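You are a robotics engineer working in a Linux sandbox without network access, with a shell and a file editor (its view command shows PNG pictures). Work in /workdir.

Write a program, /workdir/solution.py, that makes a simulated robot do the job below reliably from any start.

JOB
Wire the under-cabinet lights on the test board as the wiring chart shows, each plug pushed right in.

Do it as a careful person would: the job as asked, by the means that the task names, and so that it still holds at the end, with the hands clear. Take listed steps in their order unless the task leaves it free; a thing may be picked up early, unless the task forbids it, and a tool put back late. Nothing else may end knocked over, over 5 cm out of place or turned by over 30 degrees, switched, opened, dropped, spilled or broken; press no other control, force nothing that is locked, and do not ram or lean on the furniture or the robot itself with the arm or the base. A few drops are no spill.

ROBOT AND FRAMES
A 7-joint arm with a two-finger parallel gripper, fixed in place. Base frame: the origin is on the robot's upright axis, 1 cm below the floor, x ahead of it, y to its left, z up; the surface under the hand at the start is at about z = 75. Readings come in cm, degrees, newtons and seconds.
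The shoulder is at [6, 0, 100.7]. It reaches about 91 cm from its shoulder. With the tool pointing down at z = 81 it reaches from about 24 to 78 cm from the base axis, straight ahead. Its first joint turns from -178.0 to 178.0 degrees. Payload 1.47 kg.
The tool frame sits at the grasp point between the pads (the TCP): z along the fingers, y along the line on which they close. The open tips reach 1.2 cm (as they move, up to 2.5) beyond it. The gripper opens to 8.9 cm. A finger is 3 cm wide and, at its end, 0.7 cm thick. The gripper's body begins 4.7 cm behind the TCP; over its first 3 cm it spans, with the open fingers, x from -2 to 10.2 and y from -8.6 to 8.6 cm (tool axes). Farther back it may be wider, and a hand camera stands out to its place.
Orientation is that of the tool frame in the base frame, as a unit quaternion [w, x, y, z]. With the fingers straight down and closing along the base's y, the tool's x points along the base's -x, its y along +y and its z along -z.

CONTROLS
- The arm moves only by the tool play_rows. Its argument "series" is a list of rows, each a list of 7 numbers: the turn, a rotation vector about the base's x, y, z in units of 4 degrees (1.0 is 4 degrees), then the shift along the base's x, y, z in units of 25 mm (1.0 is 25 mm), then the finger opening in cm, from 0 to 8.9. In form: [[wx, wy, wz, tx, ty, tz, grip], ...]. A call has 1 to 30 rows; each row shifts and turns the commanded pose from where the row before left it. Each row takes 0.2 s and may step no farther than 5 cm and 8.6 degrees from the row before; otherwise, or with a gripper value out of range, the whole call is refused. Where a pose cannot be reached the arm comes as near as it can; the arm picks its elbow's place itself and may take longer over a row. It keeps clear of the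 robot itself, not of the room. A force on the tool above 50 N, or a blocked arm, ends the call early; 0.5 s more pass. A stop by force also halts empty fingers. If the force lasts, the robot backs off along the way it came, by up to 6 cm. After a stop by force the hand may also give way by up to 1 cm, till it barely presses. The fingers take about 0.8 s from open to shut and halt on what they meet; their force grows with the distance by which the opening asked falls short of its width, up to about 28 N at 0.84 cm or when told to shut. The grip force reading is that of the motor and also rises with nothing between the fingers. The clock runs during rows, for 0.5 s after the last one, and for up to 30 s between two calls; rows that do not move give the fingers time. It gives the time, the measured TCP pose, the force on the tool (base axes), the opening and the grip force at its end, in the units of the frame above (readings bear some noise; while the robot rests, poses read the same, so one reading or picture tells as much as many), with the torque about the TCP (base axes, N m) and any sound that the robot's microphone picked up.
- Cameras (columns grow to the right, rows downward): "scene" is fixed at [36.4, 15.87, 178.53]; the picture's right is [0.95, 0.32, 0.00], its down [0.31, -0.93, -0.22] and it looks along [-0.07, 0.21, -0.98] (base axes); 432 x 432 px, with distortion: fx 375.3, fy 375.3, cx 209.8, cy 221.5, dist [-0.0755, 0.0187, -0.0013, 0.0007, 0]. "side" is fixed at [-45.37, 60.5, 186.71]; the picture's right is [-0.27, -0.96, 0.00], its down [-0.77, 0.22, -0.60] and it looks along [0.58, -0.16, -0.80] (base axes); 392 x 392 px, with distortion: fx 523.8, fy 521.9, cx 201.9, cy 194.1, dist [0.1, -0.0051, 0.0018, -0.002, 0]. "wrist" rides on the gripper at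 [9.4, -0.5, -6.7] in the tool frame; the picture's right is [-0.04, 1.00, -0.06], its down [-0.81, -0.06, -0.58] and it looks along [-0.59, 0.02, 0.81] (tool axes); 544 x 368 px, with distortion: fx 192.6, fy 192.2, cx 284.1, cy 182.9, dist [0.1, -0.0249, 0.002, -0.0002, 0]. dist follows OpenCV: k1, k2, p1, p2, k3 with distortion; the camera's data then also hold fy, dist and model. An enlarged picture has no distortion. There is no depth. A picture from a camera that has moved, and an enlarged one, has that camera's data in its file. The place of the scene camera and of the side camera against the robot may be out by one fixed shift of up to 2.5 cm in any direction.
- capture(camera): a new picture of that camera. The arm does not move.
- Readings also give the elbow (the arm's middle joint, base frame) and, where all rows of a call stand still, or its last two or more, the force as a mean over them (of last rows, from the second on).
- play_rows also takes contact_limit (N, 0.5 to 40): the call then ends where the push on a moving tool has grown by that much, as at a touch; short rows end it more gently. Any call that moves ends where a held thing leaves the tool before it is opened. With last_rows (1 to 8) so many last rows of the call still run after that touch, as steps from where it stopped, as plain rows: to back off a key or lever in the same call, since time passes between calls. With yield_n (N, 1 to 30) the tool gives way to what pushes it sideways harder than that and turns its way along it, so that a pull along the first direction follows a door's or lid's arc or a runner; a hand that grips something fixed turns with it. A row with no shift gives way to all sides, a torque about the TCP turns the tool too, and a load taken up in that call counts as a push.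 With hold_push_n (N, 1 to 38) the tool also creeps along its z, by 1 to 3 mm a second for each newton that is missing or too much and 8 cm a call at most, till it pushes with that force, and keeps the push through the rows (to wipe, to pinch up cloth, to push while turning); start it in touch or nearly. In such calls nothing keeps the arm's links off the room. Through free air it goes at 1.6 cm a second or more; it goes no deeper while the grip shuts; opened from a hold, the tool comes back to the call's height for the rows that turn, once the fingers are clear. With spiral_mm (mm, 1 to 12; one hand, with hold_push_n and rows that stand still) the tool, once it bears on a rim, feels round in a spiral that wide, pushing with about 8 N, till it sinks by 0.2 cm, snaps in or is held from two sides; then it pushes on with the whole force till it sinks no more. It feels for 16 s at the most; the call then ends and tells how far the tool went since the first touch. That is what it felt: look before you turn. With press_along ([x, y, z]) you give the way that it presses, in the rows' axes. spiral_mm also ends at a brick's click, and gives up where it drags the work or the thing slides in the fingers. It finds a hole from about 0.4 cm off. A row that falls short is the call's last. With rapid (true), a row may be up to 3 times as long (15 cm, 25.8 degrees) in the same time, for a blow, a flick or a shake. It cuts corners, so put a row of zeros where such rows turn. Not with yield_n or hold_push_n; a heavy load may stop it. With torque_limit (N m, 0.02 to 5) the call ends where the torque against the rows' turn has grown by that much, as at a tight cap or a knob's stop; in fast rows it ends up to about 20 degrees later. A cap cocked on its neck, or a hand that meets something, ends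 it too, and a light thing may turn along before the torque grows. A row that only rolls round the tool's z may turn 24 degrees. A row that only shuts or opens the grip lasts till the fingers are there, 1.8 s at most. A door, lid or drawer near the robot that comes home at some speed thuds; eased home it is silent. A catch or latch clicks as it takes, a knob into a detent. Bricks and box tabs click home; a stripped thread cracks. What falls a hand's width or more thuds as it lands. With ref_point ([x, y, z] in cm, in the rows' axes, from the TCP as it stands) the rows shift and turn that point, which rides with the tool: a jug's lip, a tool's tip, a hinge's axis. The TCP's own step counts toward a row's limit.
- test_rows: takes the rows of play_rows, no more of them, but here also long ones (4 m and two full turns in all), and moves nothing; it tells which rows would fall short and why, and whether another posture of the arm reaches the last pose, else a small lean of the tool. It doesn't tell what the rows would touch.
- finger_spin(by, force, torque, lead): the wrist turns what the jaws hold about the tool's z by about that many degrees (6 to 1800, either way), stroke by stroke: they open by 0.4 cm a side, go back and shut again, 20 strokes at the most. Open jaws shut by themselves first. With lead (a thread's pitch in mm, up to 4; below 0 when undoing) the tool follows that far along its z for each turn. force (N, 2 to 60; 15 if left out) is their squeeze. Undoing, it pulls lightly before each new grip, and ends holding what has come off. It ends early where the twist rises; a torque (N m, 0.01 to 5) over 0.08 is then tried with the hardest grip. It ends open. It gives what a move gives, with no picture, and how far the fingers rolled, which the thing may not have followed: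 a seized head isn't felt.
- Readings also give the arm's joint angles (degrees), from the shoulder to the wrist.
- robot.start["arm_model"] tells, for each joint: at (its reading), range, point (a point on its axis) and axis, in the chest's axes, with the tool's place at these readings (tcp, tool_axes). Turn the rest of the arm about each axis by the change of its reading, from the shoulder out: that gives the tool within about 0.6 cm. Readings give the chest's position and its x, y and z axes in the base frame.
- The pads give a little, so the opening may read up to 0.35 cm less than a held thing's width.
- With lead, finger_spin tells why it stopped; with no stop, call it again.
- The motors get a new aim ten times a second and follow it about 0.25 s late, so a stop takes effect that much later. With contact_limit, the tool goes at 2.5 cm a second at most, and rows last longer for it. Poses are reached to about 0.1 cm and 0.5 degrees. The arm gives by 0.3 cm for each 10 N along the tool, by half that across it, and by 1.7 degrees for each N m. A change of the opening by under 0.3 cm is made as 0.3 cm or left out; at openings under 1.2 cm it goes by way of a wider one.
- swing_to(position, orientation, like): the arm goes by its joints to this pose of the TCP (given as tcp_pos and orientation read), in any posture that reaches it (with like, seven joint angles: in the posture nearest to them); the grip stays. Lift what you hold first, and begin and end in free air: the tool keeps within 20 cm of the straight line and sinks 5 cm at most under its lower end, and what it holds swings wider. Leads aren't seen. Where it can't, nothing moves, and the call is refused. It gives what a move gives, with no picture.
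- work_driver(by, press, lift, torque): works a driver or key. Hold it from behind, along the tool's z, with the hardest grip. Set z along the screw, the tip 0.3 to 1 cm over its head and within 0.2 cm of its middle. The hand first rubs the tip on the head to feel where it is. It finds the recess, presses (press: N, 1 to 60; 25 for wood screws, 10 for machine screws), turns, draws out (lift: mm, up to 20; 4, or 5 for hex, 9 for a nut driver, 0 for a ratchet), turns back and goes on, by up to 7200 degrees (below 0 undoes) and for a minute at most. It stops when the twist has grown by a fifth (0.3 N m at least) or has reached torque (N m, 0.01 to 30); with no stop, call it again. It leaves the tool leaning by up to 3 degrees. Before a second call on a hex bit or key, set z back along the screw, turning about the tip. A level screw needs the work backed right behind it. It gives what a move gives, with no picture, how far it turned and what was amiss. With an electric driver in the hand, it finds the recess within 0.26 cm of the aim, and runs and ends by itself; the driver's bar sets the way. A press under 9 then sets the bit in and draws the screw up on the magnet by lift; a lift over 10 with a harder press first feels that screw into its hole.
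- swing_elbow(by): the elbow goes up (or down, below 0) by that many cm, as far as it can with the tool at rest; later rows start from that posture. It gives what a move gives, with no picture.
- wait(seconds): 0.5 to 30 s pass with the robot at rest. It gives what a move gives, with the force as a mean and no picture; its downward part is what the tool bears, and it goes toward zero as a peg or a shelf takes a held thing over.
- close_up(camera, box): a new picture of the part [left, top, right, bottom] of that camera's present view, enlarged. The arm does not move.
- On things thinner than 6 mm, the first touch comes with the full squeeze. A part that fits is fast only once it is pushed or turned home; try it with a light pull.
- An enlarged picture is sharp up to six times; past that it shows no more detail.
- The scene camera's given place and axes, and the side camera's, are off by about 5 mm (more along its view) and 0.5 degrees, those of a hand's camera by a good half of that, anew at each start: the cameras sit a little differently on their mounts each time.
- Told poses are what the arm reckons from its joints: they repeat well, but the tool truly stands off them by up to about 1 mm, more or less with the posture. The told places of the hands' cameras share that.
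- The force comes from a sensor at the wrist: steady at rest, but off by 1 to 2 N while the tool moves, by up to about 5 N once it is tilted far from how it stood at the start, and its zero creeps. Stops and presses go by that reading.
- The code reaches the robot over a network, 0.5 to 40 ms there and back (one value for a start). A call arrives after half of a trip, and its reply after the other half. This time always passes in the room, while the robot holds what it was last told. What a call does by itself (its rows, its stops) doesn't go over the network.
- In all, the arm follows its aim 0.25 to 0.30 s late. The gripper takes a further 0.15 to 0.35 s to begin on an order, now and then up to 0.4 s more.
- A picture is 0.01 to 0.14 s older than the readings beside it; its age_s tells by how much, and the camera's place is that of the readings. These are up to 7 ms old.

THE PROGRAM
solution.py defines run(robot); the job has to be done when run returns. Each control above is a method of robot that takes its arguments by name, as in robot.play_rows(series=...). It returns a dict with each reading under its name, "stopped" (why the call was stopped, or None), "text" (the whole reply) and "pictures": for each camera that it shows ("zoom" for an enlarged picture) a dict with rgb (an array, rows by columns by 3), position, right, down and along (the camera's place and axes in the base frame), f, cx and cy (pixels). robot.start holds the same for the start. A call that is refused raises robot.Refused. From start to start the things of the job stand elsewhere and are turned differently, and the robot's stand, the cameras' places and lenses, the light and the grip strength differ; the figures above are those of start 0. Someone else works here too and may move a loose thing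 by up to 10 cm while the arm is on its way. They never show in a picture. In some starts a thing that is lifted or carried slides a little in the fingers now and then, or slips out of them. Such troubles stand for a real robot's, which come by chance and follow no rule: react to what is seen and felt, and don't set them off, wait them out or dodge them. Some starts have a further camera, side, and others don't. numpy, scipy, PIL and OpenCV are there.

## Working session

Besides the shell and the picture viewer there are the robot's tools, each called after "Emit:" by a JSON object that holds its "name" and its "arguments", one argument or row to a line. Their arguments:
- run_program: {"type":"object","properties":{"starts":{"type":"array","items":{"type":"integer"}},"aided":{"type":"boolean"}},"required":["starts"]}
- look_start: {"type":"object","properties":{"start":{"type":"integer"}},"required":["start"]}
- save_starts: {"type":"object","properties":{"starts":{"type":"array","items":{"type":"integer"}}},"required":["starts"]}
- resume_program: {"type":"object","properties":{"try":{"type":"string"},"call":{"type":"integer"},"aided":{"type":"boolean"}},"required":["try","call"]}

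Start 0 reads:
time: 0.0
tcp_pos: [27.73, 24.37, 103.07]
orientation: [-0.001, 0.0, 1.0, -0.001]
wrist_force: [0.0, 0.0, 0.0]
wrist_torque: [0.0, 0.0, 0.0]
finger_gap: 8.87
finger_force: 0.0
joint angles: [47.4, -29.8, 0.8, 134.1, 0.4, 75.8, -132.1]
elbow: [-0.79, -7.29, 128.7]
chest position: [-0.01, -0.0, 100.71]
chest axes: [[1.0, -0.0004, 0.0], [0.0004, 1.0, 0.0], [0.0, 0.0, 1.0]]
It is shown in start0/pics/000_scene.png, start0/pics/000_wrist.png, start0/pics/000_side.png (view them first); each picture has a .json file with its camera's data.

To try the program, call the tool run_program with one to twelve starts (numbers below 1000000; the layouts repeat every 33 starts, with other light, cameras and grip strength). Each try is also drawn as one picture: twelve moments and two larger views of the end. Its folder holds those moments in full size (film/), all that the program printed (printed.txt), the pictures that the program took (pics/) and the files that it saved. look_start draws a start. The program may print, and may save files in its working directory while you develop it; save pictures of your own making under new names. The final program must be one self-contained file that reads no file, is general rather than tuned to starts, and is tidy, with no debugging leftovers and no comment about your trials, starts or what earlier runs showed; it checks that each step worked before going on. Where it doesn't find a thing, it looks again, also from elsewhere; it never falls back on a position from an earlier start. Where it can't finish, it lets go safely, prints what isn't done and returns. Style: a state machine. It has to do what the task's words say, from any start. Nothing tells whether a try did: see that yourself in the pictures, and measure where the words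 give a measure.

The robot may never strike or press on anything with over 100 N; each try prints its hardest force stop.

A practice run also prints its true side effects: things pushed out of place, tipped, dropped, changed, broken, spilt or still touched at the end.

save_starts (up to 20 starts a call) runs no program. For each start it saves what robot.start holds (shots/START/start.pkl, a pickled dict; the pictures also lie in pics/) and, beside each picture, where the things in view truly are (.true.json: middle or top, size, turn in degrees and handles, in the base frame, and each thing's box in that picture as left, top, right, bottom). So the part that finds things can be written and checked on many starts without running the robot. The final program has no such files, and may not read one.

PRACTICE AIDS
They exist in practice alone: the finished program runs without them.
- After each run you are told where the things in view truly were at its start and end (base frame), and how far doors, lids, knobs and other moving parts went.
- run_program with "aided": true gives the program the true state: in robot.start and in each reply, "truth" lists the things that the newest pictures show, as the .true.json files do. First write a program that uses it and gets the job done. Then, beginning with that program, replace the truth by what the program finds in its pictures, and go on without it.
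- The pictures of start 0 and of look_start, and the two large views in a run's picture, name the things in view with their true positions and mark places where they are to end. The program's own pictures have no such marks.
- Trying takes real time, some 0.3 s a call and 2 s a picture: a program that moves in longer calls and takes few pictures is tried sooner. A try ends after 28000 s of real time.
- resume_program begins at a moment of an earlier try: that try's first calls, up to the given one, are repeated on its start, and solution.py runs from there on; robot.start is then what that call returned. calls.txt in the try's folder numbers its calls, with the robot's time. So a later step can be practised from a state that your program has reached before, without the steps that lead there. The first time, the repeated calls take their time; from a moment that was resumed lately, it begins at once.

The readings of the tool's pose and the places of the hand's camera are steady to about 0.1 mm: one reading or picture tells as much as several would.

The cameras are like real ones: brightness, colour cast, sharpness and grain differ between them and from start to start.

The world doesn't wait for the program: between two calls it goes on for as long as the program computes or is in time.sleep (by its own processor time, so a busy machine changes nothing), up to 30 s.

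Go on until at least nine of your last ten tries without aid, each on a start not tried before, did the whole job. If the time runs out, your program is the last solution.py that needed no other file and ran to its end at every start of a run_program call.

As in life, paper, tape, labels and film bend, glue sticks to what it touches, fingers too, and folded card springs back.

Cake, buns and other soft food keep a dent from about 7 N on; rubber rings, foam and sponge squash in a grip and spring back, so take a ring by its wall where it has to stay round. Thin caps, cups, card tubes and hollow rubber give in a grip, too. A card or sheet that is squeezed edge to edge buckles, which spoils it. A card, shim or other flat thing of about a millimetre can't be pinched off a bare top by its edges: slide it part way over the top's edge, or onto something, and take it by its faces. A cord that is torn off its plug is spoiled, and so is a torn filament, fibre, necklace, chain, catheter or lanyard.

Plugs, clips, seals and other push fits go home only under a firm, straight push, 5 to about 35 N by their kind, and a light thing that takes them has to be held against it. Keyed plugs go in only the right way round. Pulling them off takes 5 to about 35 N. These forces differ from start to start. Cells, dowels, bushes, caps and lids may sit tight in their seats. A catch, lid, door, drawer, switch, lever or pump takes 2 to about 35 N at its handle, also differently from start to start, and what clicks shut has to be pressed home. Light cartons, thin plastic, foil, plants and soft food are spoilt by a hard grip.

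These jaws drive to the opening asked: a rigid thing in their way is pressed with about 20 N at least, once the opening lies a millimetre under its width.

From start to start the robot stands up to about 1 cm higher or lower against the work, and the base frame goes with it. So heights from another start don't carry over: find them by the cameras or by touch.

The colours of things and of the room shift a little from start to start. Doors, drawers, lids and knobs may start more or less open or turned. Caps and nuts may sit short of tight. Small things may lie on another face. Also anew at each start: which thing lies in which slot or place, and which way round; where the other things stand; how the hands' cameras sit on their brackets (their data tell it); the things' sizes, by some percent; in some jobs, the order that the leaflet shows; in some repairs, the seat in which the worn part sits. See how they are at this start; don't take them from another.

```bash
cd /workdir && ls -laR . | head -50 && cat start0/pics/*.json; nproc; free -g; python3 -c "import cv2, scipy, numpy; print(cv2.__version__, scipy.__version__, numpy.__version__)"
```

```text
.:
total 16
drwxr-xr-x  4 agent agent 4096 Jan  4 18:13 .
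drwxr-xr-x 22 root  root  4096 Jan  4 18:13 ..
drwxr-xr-x  2 agent agent 4096 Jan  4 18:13 pics
drwxr-xr-x  3 agent agent 4096 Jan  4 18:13 start0

./pics:
total 8
drwxr-xr-x 2 agent agent 4096 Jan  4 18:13 .
drwxr-xr-x 4 agent agent 4096 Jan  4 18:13 ..

./start0:
total 12
drwxr-xr-x 3 agent agent 4096 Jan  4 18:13 .
drwxr-xr-x 4 agent agent 4096 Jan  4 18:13 ..
drwxr-xr-x 2 agent agent 4096 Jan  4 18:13 pics

./start0/pics:
total 912
drwxr-xr-x 2 agent agent   4096 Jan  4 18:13 .
drwxr-xr-x 3 agent agent   4096 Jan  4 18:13 ..
-rw-r--r-- 1 agent agent    272 Jan  1  1970 000_scene.json
-rw-r--r-- 1 agent agent 352454 Jan  1  1970 000_scene.png
-rw-r--r-- 1 agent agent    271 Jan  1  1970 000_side.json
-rw-r--r-- 1 agent agent 267412 Jan  1  1970 000_side.png
-rw-r--r-- 1 agent agent    269 Jan  1  1970 000_wrist.json
-rw-r--r-- 1 agent agent 283759 Jan  1  1970 000_wrist.png
{"position": [36.4, 15.87, 178.53], "right": [0.9485, 0.3169, 0.0], "down": [0.3094, -0.926, -0.2165], "along": [-0.0686, 0.2053, -0.9763], "f": 375.3, "cx": 209.8, "cy": 221.5, "fy": 375.3, "dist": [-0.0755, 0.0187, -0.0013, 0.0007, 0], "model": "radial", "age_s": 0.096}{"position": [-45.37, 60.5, 186.71], "right": [-0.2732, -0.962, 0.0], "down": [-0.7668, 0.2177, -0.6038], "along": [0.5808, -0.1649, -0.7971], "f": 523.8, "cx": 201.9, "cy": 194.1, "fy": 521.9, "dist": [0.1, -0.0051, 0.0018, -0.002, 0], "model": "radial", "age_s": 0.091}{"position": [18.29, 24.1, 109.68], "right": [0.0365, 0.9979, 0.0529], "down": [0.8106, -0.0605, 0.5826], "along": [0.5846, 0.0217, -0.811], "f": 192.6, "cx": 284.1, "cy": 182.9, "fy": 192.2, "dist": [0.1, -0.0249, 0.002, -0.0002, 0], "model": "radial", "age_s": 0.073}2
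               total        used        free      shared  buff/cache   available
Mem:               3           0           3           0           0           3
Swap:              0           0           0
4.12.0 1.16.1 2.3.5
```

View /workdir/start0/pics/000_scene.png

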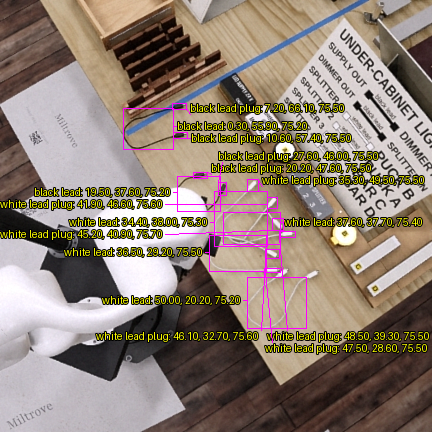

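View /workdir/start0/pics/000_wrist.png

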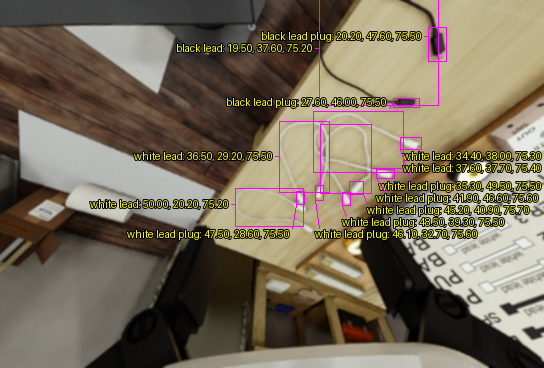

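View /workdir/start0/pics/000_side.png

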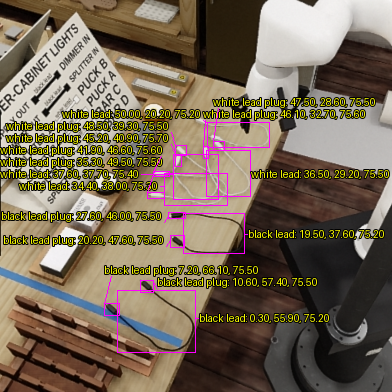

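Emit:
{"name": "save_starts", "arguments": {
  "starts": [0,1,2,3,4,5,6,7,8,9,10,11]
}}

```text
shots/0: start.pkl, pics/000_scene.true.json, pics/000_wrist.true.json, pics/000_side.true.json
shots/1: start.pkl, pics/000_scene.true.json, pics/000_wrist.true.json, pics/000_side.true.json
shots/2: start.pkl, pics/000_scene.true.json, pics/000_wrist.true.json, pics/000_side.true.json
shots/3: start.pkl, pics/000_scene.true.json, pics/000_wrist.true.json, pics/000_side.true.json
shots/4: start.pkl, pics/000_scene.true.json, pics/000_wrist.true.json, pics/000_side.true.json
shots/5: start.pkl, pics/000_scene.true.json, pics/000_wrist.true.json, pics/000_side.true.json
shots/6: start.pkl, pics/000_scene.true.json, pics/000_wrist.true.json, pics/000_side.true.json
shots/7: start.pkl, pics/000_scene.true.json, pics/000_wrist.true.json, pics/000_side.true.json
shots/8: start.pkl, pics/000_scene.true.json, pics/000_wrist.true.json, pics/000_side.true.json
shots/9: start.pkl, pics/000_scene.true.json, pics/000_wrist.true.json, pics/000_side.true.json
shots/10: start.pkl, pics/000_scene.true.json, pics/000_wrist.true.json, pics/000_side.true.json
shots/11: start.pkl, pics/000_scene.true.json, pics/000_wrist.true.json, pics/000_side.true.json
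```

```bash
cd /workdir && ls -R shots/0 && cat shots/0/pics/000_scene.true.json && python3 -c "
import pickle, numpy as np
d=pickle.load(open('shots/0/start.pkl','rb'))
for k,v in d.items():
    if k=='pictures':
        for c,p in v.items():
            print(c,{a:(b.shape if a=='rgb' else b) for a,b in p.items()})
    else: print(k,':',v)
"
```

```text
shots/0:
pics
start.pkl

shots/0/pics:
000_scene.json
000_scene.png
000_scene.true.json
000_side.json
000_side.png
000_side.true.json
000_wrist.json
000_wrist.png
000_wrist.true.json
{"time_s": 0.0, "things": [{"name": "black lead", "centre": [0.3, 55.9, 75.2], "corners": [[-1.4, 49.6, 75.2], [8.9, 56.4, 75.5], [5.6, 65.0, 75.5], [-5.7, 55.0, 75.2]], "top_z": 75.5, "box": [123, 108, 173, 149]}, {"name": "black lead plug", "centre": [7.2, 66.1, 75.5], "size": [1.1, 1.1, 4.2], "yaw": -57.0, "tilt": 90, "foot_top_z": [75.0, 76.1], "box": [172, 103, 186, 109]}, {"name": "black lead plug", "centre": [10.6, 57.4, 75.5], "size": [1.1, 1.1, 4.2], "yaw": -59.0, "tilt": 90, "foot_top_z": [75.0, 76.1], "box": [173, 132, 187, 138]}, {"name": "black lead", "centre": [19.5, 37.6, 75.2], "corners": [[14.1, 33.6, 75.1], [21.0, 31.5, 75.2], [27.4, 44.0, 75.5], [18.6, 46.6, 75.5]], "top_z": 75.5, "box": [177, 176, 220, 211]}, {"name": "black lead plug", "centre": [20.2, 47.6, 75.5], "size": [1.1, 1.1, 4.2], "yaw": -56.0, "tilt": 90, "foot_top_z": [75.0, 76.1], "box": [193, 172, 207, 178]}, {"name": "black lead plug", "centre": [27.6, 46.0, 75.5], "size": [1.1, 1.1, 4.2], "yaw": -6.0, "tilt": 90, "foot_top_z": [75.0, 76.1], "box": [218, 182, 226, 195]}, {"name": "white lead", "centre": [34.4, 38.0, 75.3], "corners": [[29.1, 34.5, 75.2], [34.6, 31.2, 75.2], [41.2, 44.8, 75.7], [34.5, 47.7, 75.5]], "top_z": 75.7, "box": [214, 191, 267, 246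]}, {"name": "white lead plug", "centre": [35.3, 49.5, 75.5], "size": [1.1, 1.1, 4.2], "yaw": -23.0, "tilt": 90, "foot_top_z": [75.0, 76.1], "box": [247, 179, 258, 191]}, {"name": "white lead plug", "centre": [41.9, 46.6, 75.6], "size": [1.1, 1.1, 4.2], "yaw": -22.0, "tilt": 87, "foot_top_z": [75.0, 76.3], "box": [267, 197, 277, 208]}, {"name": "white lead", "centre": [37.6, 37.7, 75.4], "corners": [[34.9, 32.6, 75.6], [46.8, 38.5, 75.5], [41.6, 43.1, 75.7], [31.0, 37.8, 75.2]], "top_z": 76.0, "box": [223, 212, 280, 244]}, {"name": "white lead plug", "centre": [45.2, 40.9, 75.7], "size": [1.1, 1.1, 4.2], "yaw": -117.0, "tilt": 84, "foot_top_z": [74.9, 76.5], "box": [272, 218, 283, 230]}, {"name": "white lead plug", "centre": [48.5, 39.3, 75.5], "size": [1.1, 1.1, 4.2], "yaw": -65.0, "tilt": 90, "foot_top_z": [75.0, 76.1], "box": [279, 231, 295, 237]}, {"name": "white lead", "centre": [36.5, 29.2, 75.5], "corners": [[31.9, 24.9, 75.2], [45.6, 27.9, 75.5], [44.2, 33.1, 75.7], [30.0, 31.3, 75.7]], "top_z": 75.9, "box": [209, 235, 266, 271]}, {"name": "white lead plug", "centre": [46.1, 32.7, 75.6], "size": [1.1, 1.1, 4.2], "yaw": -100.0, "tilt": 87, "foot_top_z": [74.9, 76.3], "box": [265, 249, 279, 258]}, {"name": "white lead plug", "centre": [47.5, 28.6, 75.5], "size": [1.1, 1.1, 4.2], "yaw": -70.0, "tilt": 90, "foot_top_z": [75.0, 76.1], "box": [265, 268, 280, 272]}, {"name": "white lead", "centre": [50.0, 20.2, 75.2], "corners": [[44.7, 15.4, 75.2], [50.7, 13.7, 75.2], [56.7, 29.4, 75.5], [49.1, 27.1, 75.5]], "top_z": 75.5, "box": [247, 277, 306, 328]}]}stopped : None
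text : time: 0.0
tcp_pos: [27.73, 24.37, 103.07]
orientation: [-0.001, 0.0, 1.0, -0.001]
wrist_force: [0.0, 0.0, 0.0]
wrist_torque: [0.0, 0.0, 0.0]
finger_gap: 8.87
finger_force: 0.0
joint angles: [47.4, -29.8, 0.8, 134.1, 0.4, 75.8, -132.1]
elbow: [-0.79, -7.29, 128.7]
chest position: [-0.01, -0.0, 100.71]
chest axes: [[1.0, -0.0004, 0.0], [0.0004, 1.0, 0.0], [0.0, 0.0, 1.0]]
time : 0.0
tcp_pos : [27.73, 24.37, 103.07]
orientation : [-0.001, 0.0, 1.0, -0.001]
wrist_force : [0.0, 0.0, 0.0]
wrist_torque : [0.0, 0.0, 0.0]
finger_gap : 8.87
finger_force : 0.0
joint angles : [47.4, -29.8, 0.8, 134.1, 0.4, 75.8, -132.1]
elbow : [-0.79, -7.29, 128.7]
chest position : [-0.01, -0.0, 100.71]
chest axes : [[1.0, -0.0004, 0.0], [0.0004, 1.0, 0.0], [0.0, 0.0, 1.0]]
scene {'position': array([ 36.4 ,  15.87, 178.53]), 'right': array([0.9485, 0.3169, 0.    ]), 'down': array([ 0.3094, -0.926 , -0.2165]), 'along': array([-0.0686,  0.2053, -0.9763]), 'f': 375.3, 'cx': 209.8, 'cy': 221.5, 'fy': 375.3, 'dist': array([-0.0755,  0.0187, -0.0013,  0.0007,  0.    ]), 'model': 'radial', 'age_s': 0.096, 'rgb': (432, 432, 3)}
wrist {'position': array([ 18.29,  24.1 , 109.68]), 'right': array([0.0365, 0.9979, 0.0529]), 'down': array([ 0.8106, -0.0605,  0.5826]), 'along': array([ 0.5846,  0.0217, -0.811 ]), 'f': 192.6, 'cx': 284.1, 'cy': 182.9, 'fy': 192.2, 'dist': array([ 0.1   , -0.0249,  0.002 , -0.0002,  0.    ]), 'model': 'radial', 'age_s': 0.073, 'rgb': (368, 544, 3)}
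side {'position': array([-45.37,  60.5 , 186.71]), 'right': array([-0.2732, -0.962 ,  0.    ]), 'down': array([-0.7668,  0.2177, -0.6038]), 'along': array([ 0.5808, -0.1649, -0.7971]), 'f': 523.8, 'cx': 201.9, 'cy': 194.1, 'fy': 521.9, 'dist': array([ 0.1   , -0.0051,  0.0018, -0.002 ,  0.    ]), 'model': 'radial', 'age_s': 0.091, 'rgb': (392, 392, 3)}
arm_model : {'at': [47.38, -29.8, 0.77, 134.11, 0.38, 75.78, -132.07], 'range': [[-175.0, 175.0], [-116.0, 118.0], [-175.0, 175.0], [-3.0, 181.0], [-175.0, 175.0], [-95.0, 178.0], [-175.0, 175.0]], 'point': [[6.0, 0.0, 0.0], [6.0, 0.0, 0.0], [-3.86, -10.71, 25.43], [-0.83, -7.31, 28.03], [22.65, 18.79, 27.08], [22.65, 18.79, 27.08], [27.73, 24.41, 17.36]], 'axis': [[0.0, 0.0, 1.0], [-0.7358, 0.6772, 0.0], [-0.3365, -0.3657, 0.8678], [-0.7436, 0.6686, -0.0067], [0.649, 0.7194, -0.2473], [-0.7425, 0.6698, -0.0002], [-0.0011, -0.0014, -1.0]], 'slides': [False, False, False, False, False, False, False], 'tcp': [27.71, 24.39, 2.38], 'tool_axes': [[-1.0, -0.0003, 0.0011], [-0.0003, 1.0, -0.0014], [-0.0011, -0.0014, -1.0]]}
```

```bash
cd /workdir && mkdir -p v && cat > mont.py <<'E'
import sys, cv2, numpy as np
def mont(files,out,cols=3,s=1.0,label=True):
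    ims=[cv2.imread(f) if isinstance(f,str) else f for f in files]
    ims=[cv2.resize(i,None,fx=s,fy=s,interpolation=cv2.INTER_CUBIC if s>=1 else cv2.INTER_AREA) for i in ims]
    h=max(i.shape[0] for i in ims); w=max(i.shape[1] for i in ims)
    rows=(len(ims)+cols-1)//cols
    M=np.zeros((rows*h,cols*w,3),np.uint8)
    for k,i in enumerate(ims):
        if label and isinstance(files[k],str):
            cv2.putText(i,files[k][-34:],(3,12),cv2.FONT_HERSHEY_SIMPLEX,0.4,(0,255,255),1)
        M[k//cols*h:k//cols*h+i.shape[0],k%cols*w:k%cols*w+i.shape[1]]=i
    cv2.imwrite(out,M)
if __name__=='__main__':
    mont(sys.argv[4:],sys.argv[1],int(sys.argv[2]),float(sys.argv[3]))
E
python3 mont.py v/a.png 3 1.4 shots/{0,1,2,3,4,5}/pics/000_scene.png; python3 mont.py v/b.png 3 1.4 shots/{6,7,8,9,10,11}/pics/000_scene.png;  python3 mont.py v/c.png 3 1.4 shots/{0,1,2,3,4,5}/pics/000_side.png
```

```text
(no output)
```

View /workdir/v/a.png

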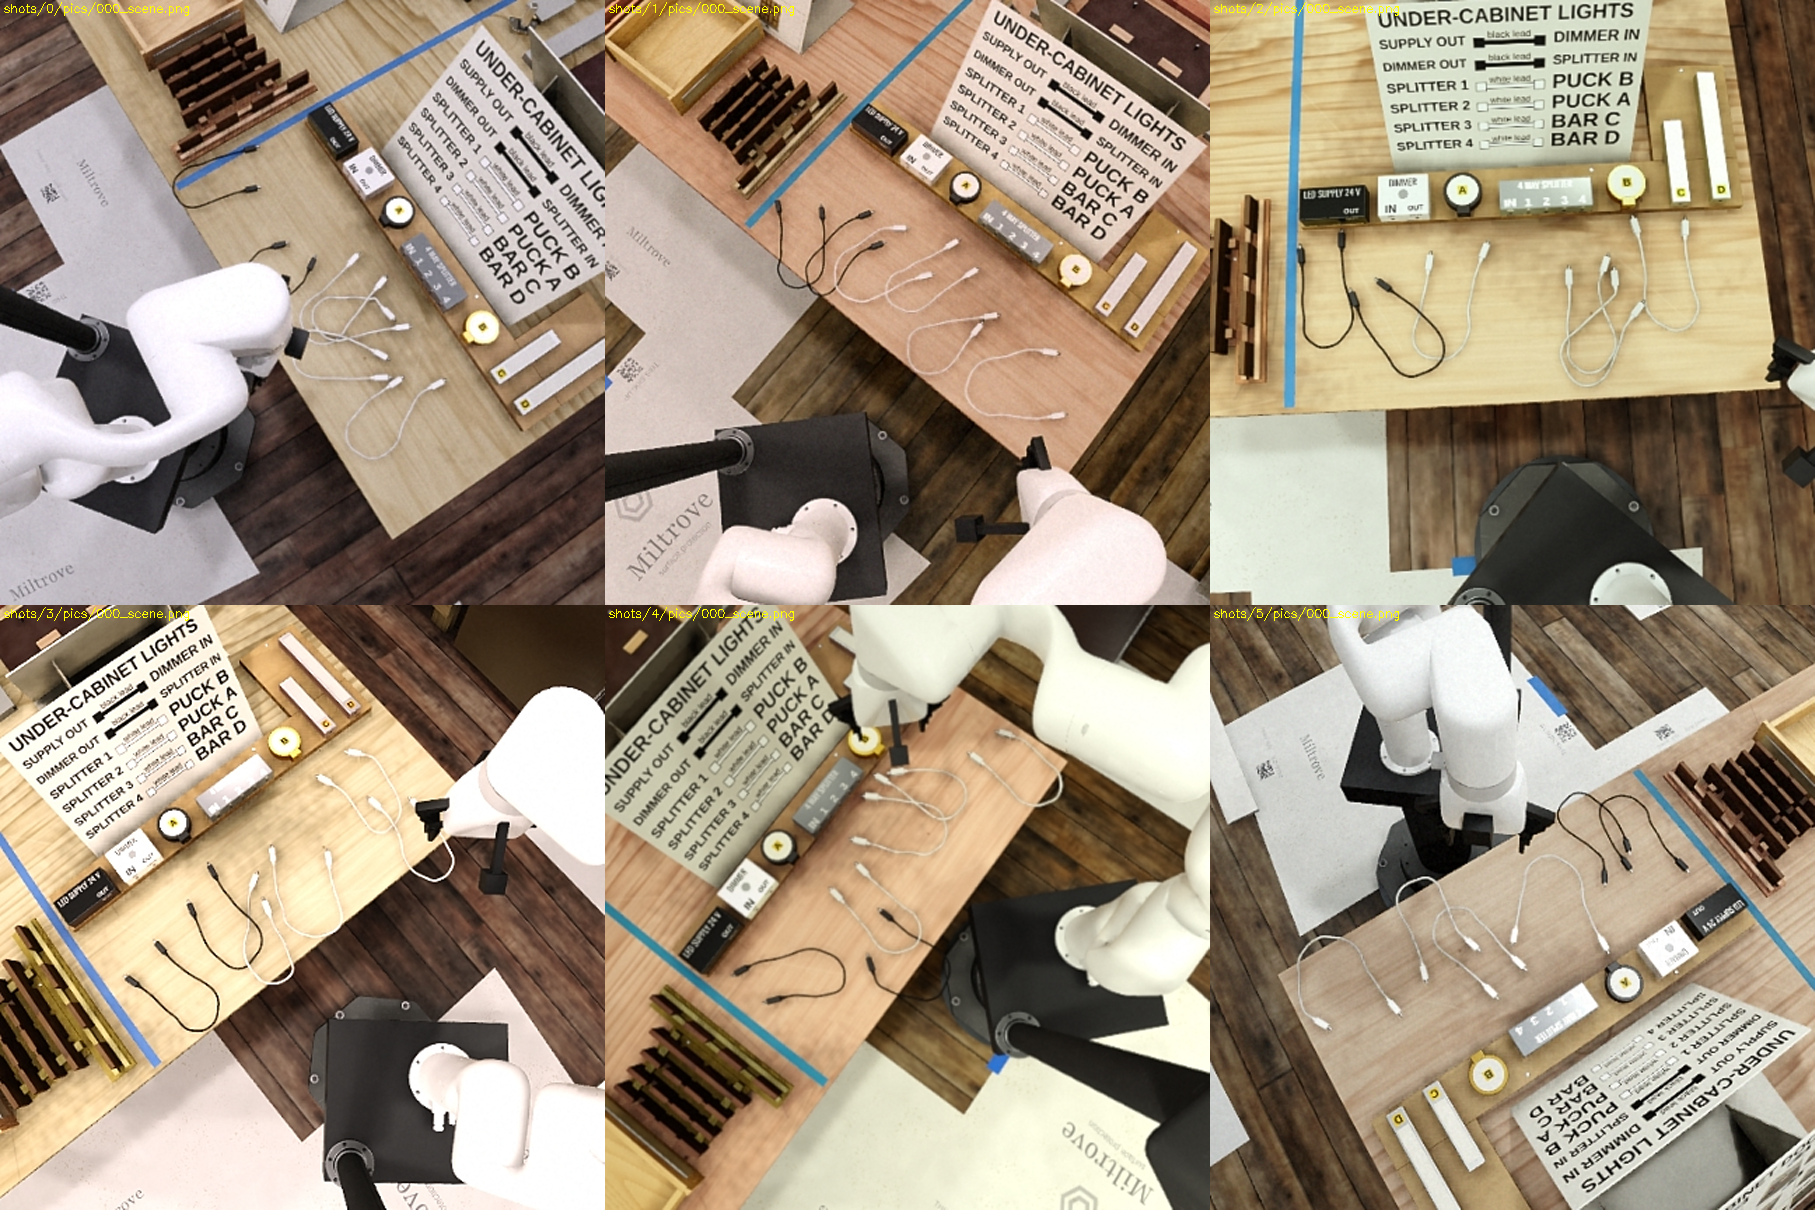

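View /workdir/v/b.png

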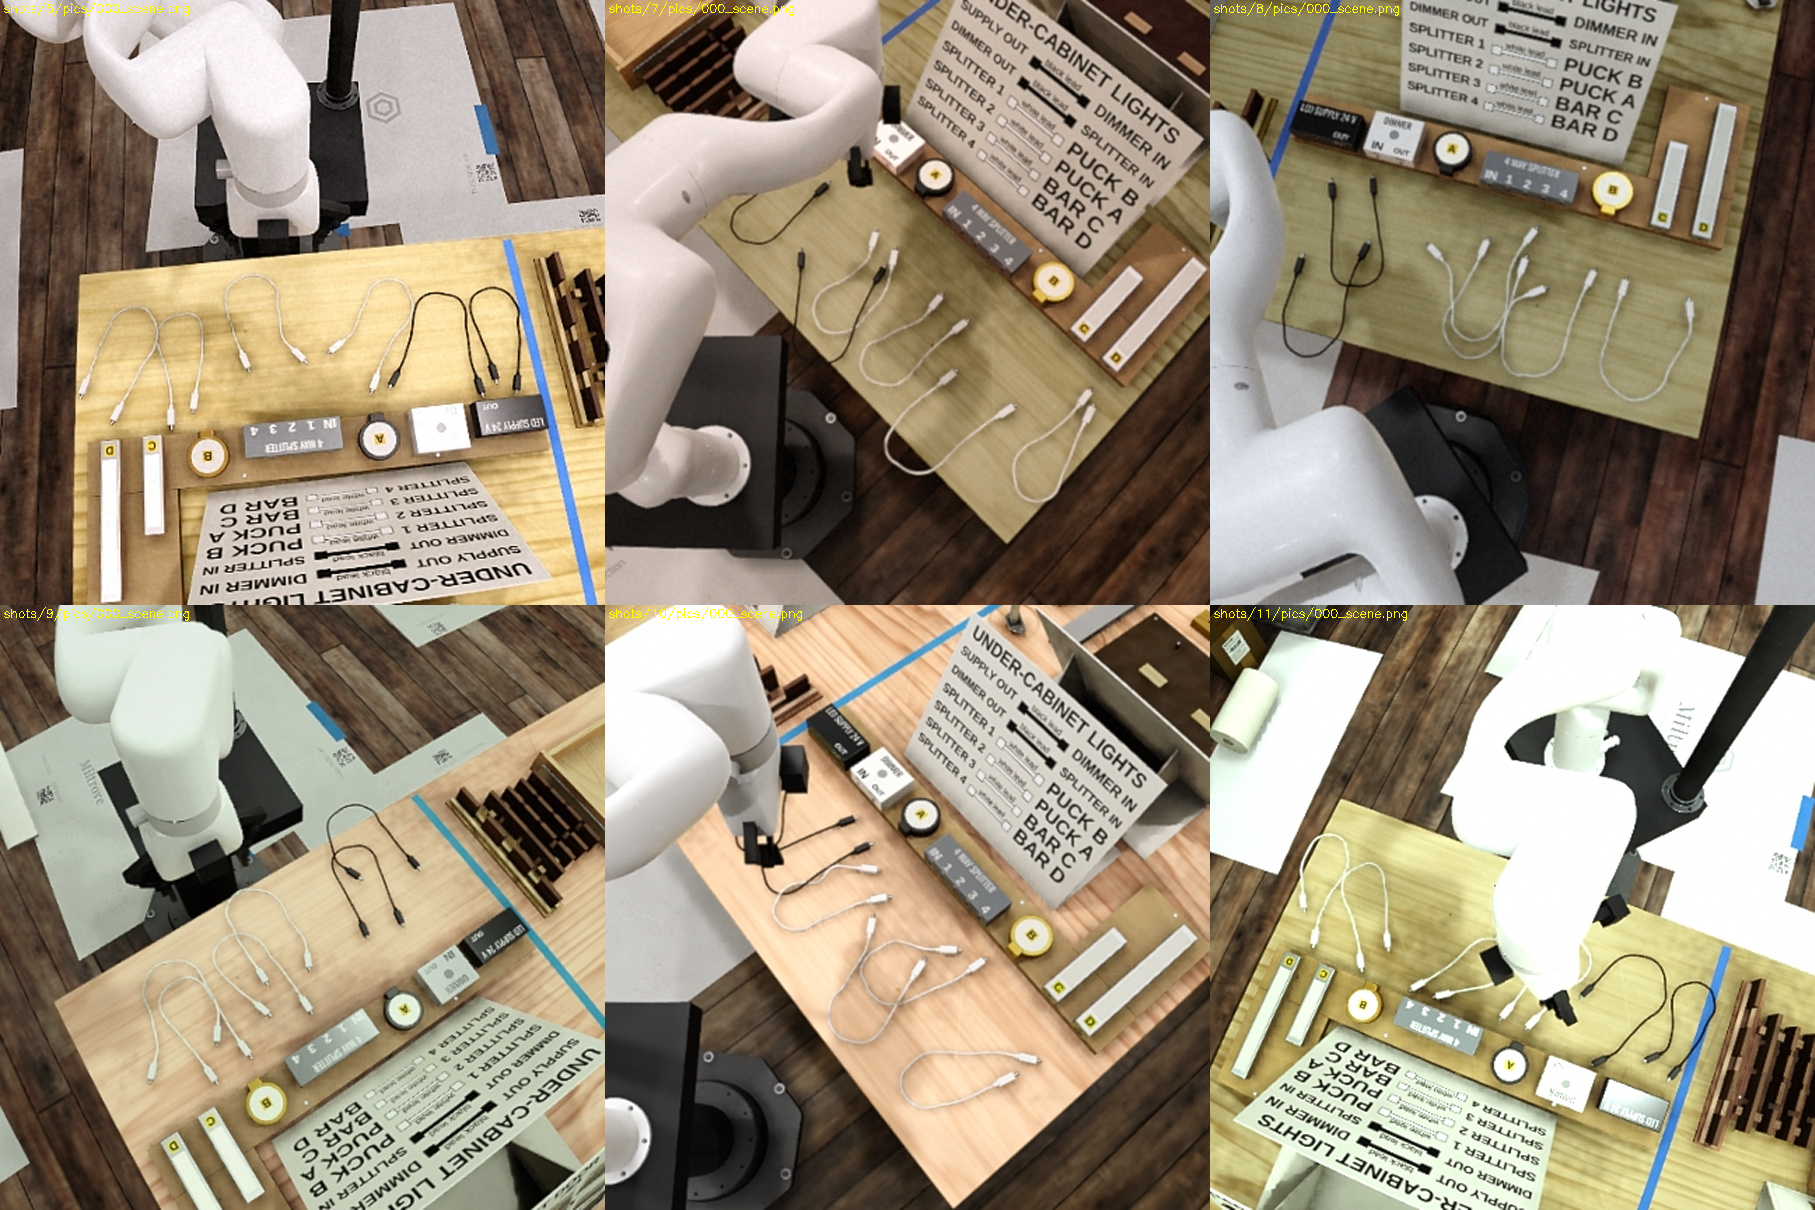

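View /workdir/v/c.png

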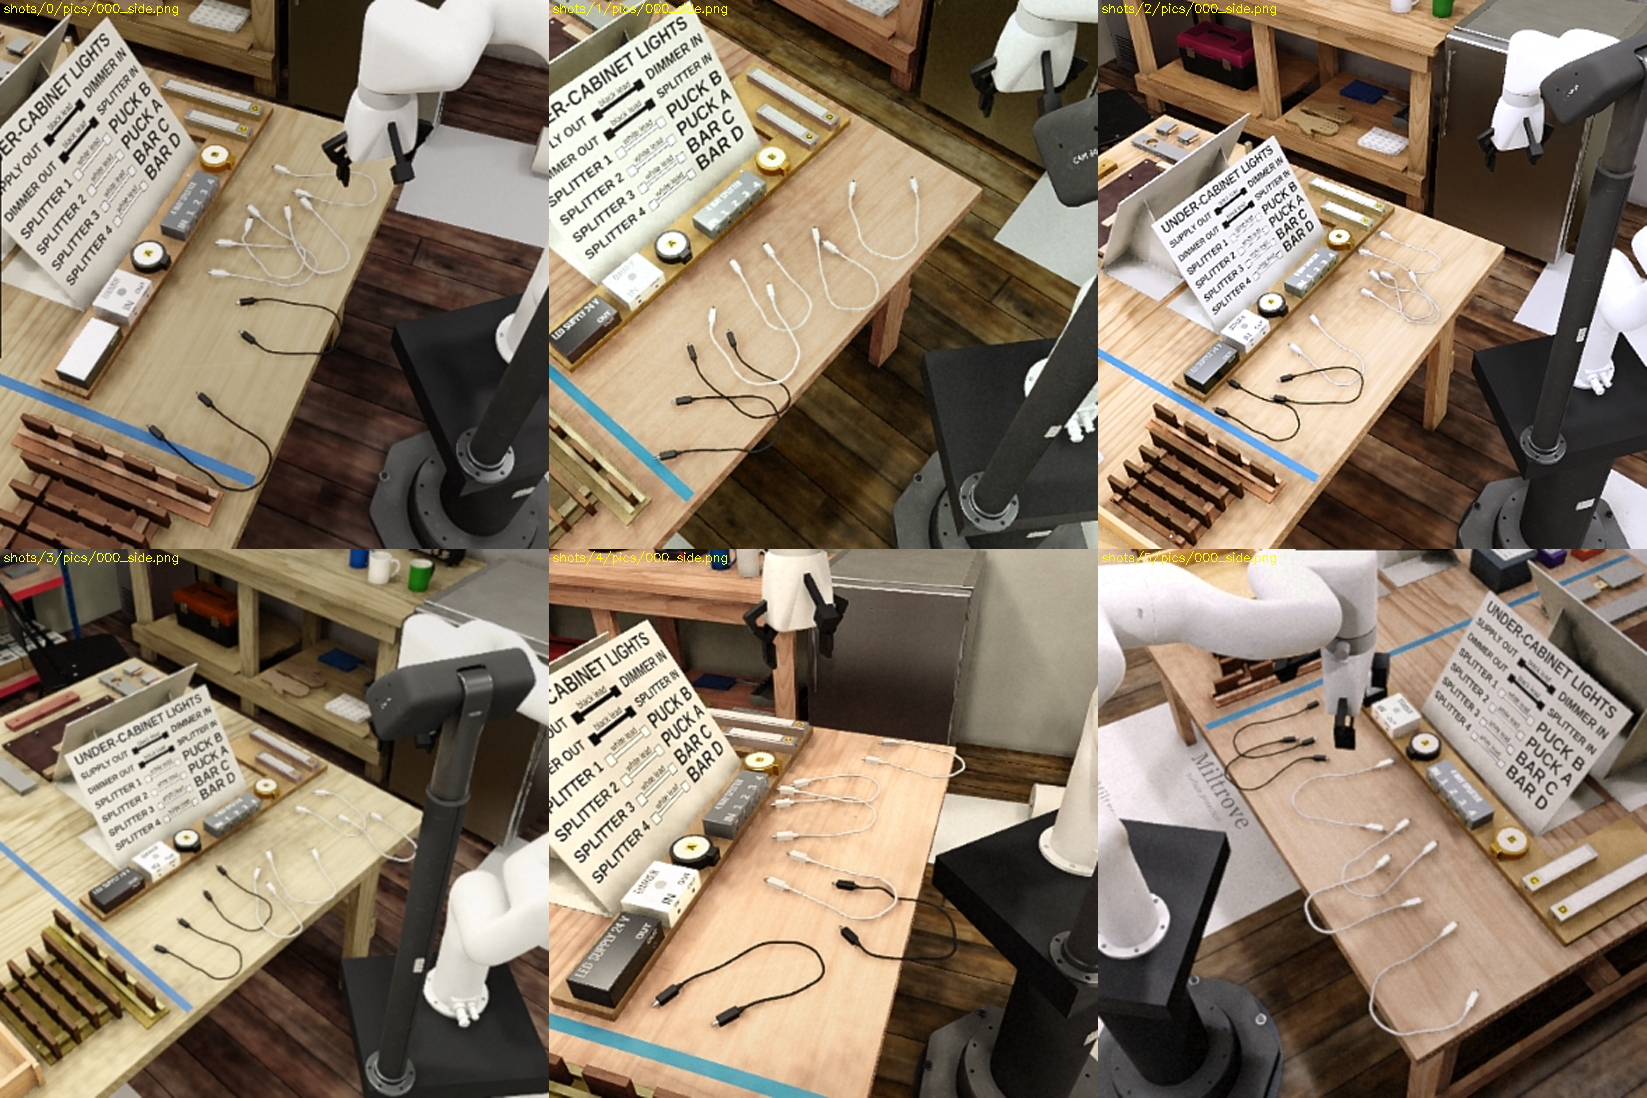

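Emit:
{"name": "save_starts", "arguments": {
  "starts": [12,13,14,15,16,17,18,19,20,21,22,23,24,25,26,27,28,29,30,31]
}}

```text
shots/12: start.pkl, pics/000_scene.true.json, pics/000_wrist.true.json, pics/000_side.true.json
shots/13: start.pkl, pics/000_scene.true.json, pics/000_wrist.true.json, pics/000_side.true.json
shots/14: start.pkl, pics/000_scene.true.json, pics/000_wrist.true.json, pics/000_side.true.json
shots/15: start.pkl, pics/000_scene.true.json, pics/000_wrist.true.json, pics/000_side.true.json
shots/16: start.pkl, pics/000_scene.true.json, pics/000_wrist.true.json, pics/000_side.true.json
shots/17: start.pkl, pics/000_scene.true.json, pics/000_wrist.true.json, pics/000_side.true.json
shots/18: start.pkl, pics/000_scene.true.json, pics/000_wrist.true.json, pics/000_side.true.json
shots/19: start.pkl, pics/000_scene.true.json, pics/000_wrist.true.json, pics/000_side.true.json
shots/20: start.pkl, pics/000_scene.true.json, pics/000_wrist.true.json, pics/000_side.true.json
shots/21: start.pkl, pics/000_scene.true.json, pics/000_wrist.true.json, pics/000_side.true.json
shots/22: start.pkl, pics/000_scene.true.json, pics/000_wrist.true.json, pics/000_side.true.json
shots/23: start.pkl, pics/000_scene.true.json, pics/000_wrist.true.json, pics/000_side.true.json
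shots/24: start.pkl, pics/000_scene.true.json, pics/000_wrist.true.json, pics/000_side.true.json
shots/25: start.pkl, pics/000_scene.true.json, pics/000_wrist.true.json, pics/000_side.true.json
shots/26: start.pkl, pics/000_scene.true.json, pics/000_wrist.true.json, pics/000_side.true.json
shots/27: start.pkl, pics/000_scene.true.json, pics/000_wrist.true.json, pics/000_side.true.json
shots/28: start.pkl, pics/000_scene.true.json, pics/000_wrist.true.json, pics/000_side.true.json
shots/29: start.pkl, pics/000_scene.true.json, pics/000_wrist.true.json, pics/000_side.true.json
shots/30: start.pkl, pics/000_scene.true.json, pics/000_wrist.true.json, pics/000_side.true.json
shots/31: start.pkl, pics/000_scene.true.json, pics/000_wrist.true.json, pics/000_side.true.json
```

Emit:
{"name": "save_starts", "arguments": {
  "starts": [32,33,34,35,36,37,38,39,40,41,66,99,132,1000,2000,3000]
}}

```text
shots/32: start.pkl, pics/000_scene.true.json, pics/000_wrist.true.json, pics/000_side.true.json
shots/33: start.pkl, pics/000_scene.true.json, pics/000_wrist.true.json, pics/000_side.true.json
shots/34: start.pkl, pics/000_scene.true.json, pics/000_wrist.true.json, pics/000_side.true.json
shots/35: start.pkl, pics/000_scene.true.json, pics/000_wrist.true.json, pics/000_side.true.json
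shots/36: start.pkl, pics/000_scene.true.json, pics/000_wrist.true.json, pics/000_side.true.json
shots/37: start.pkl, pics/000_scene.true.json, pics/000_wrist.true.json, pics/000_side.true.json
shots/38: start.pkl, pics/000_scene.true.json, pics/000_wrist.true.json, pics/000_side.true.json
shots/39: start.pkl, pics/000_scene.true.json, pics/000_wrist.true.json, pics/000_side.true.json
shots/40: start.pkl, pics/000_scene.true.json, pics/000_wrist.true.json, pics/000_side.true.json
shots/41: start.pkl, pics/000_scene.true.json, pics/000_wrist.true.json, pics/000_side.true.json
shots/66: start.pkl, pics/000_scene.true.json, pics/000_wrist.true.json, pics/000_side.true.json
shots/99: start.pkl, pics/000_scene.true.json, pics/000_wrist.true.json, pics/000_side.true.json
shots/132: start.pkl, pics/000_scene.true.json, pics/000_wrist.true.json, pics/000_side.true.json
shots/1000: start.pkl, pics/000_scene.true.json, pics/000_wrist.true.json, pics/000_side.true.json
shots/2000: start.pkl, pics/000_scene.true.json, pics/000_wrist.true.json, pics/000_side.true.json
shots/3000: start.pkl, pics/000_scene.true.json, pics/000_wrist.true.json, pics/000_side.true.json
```

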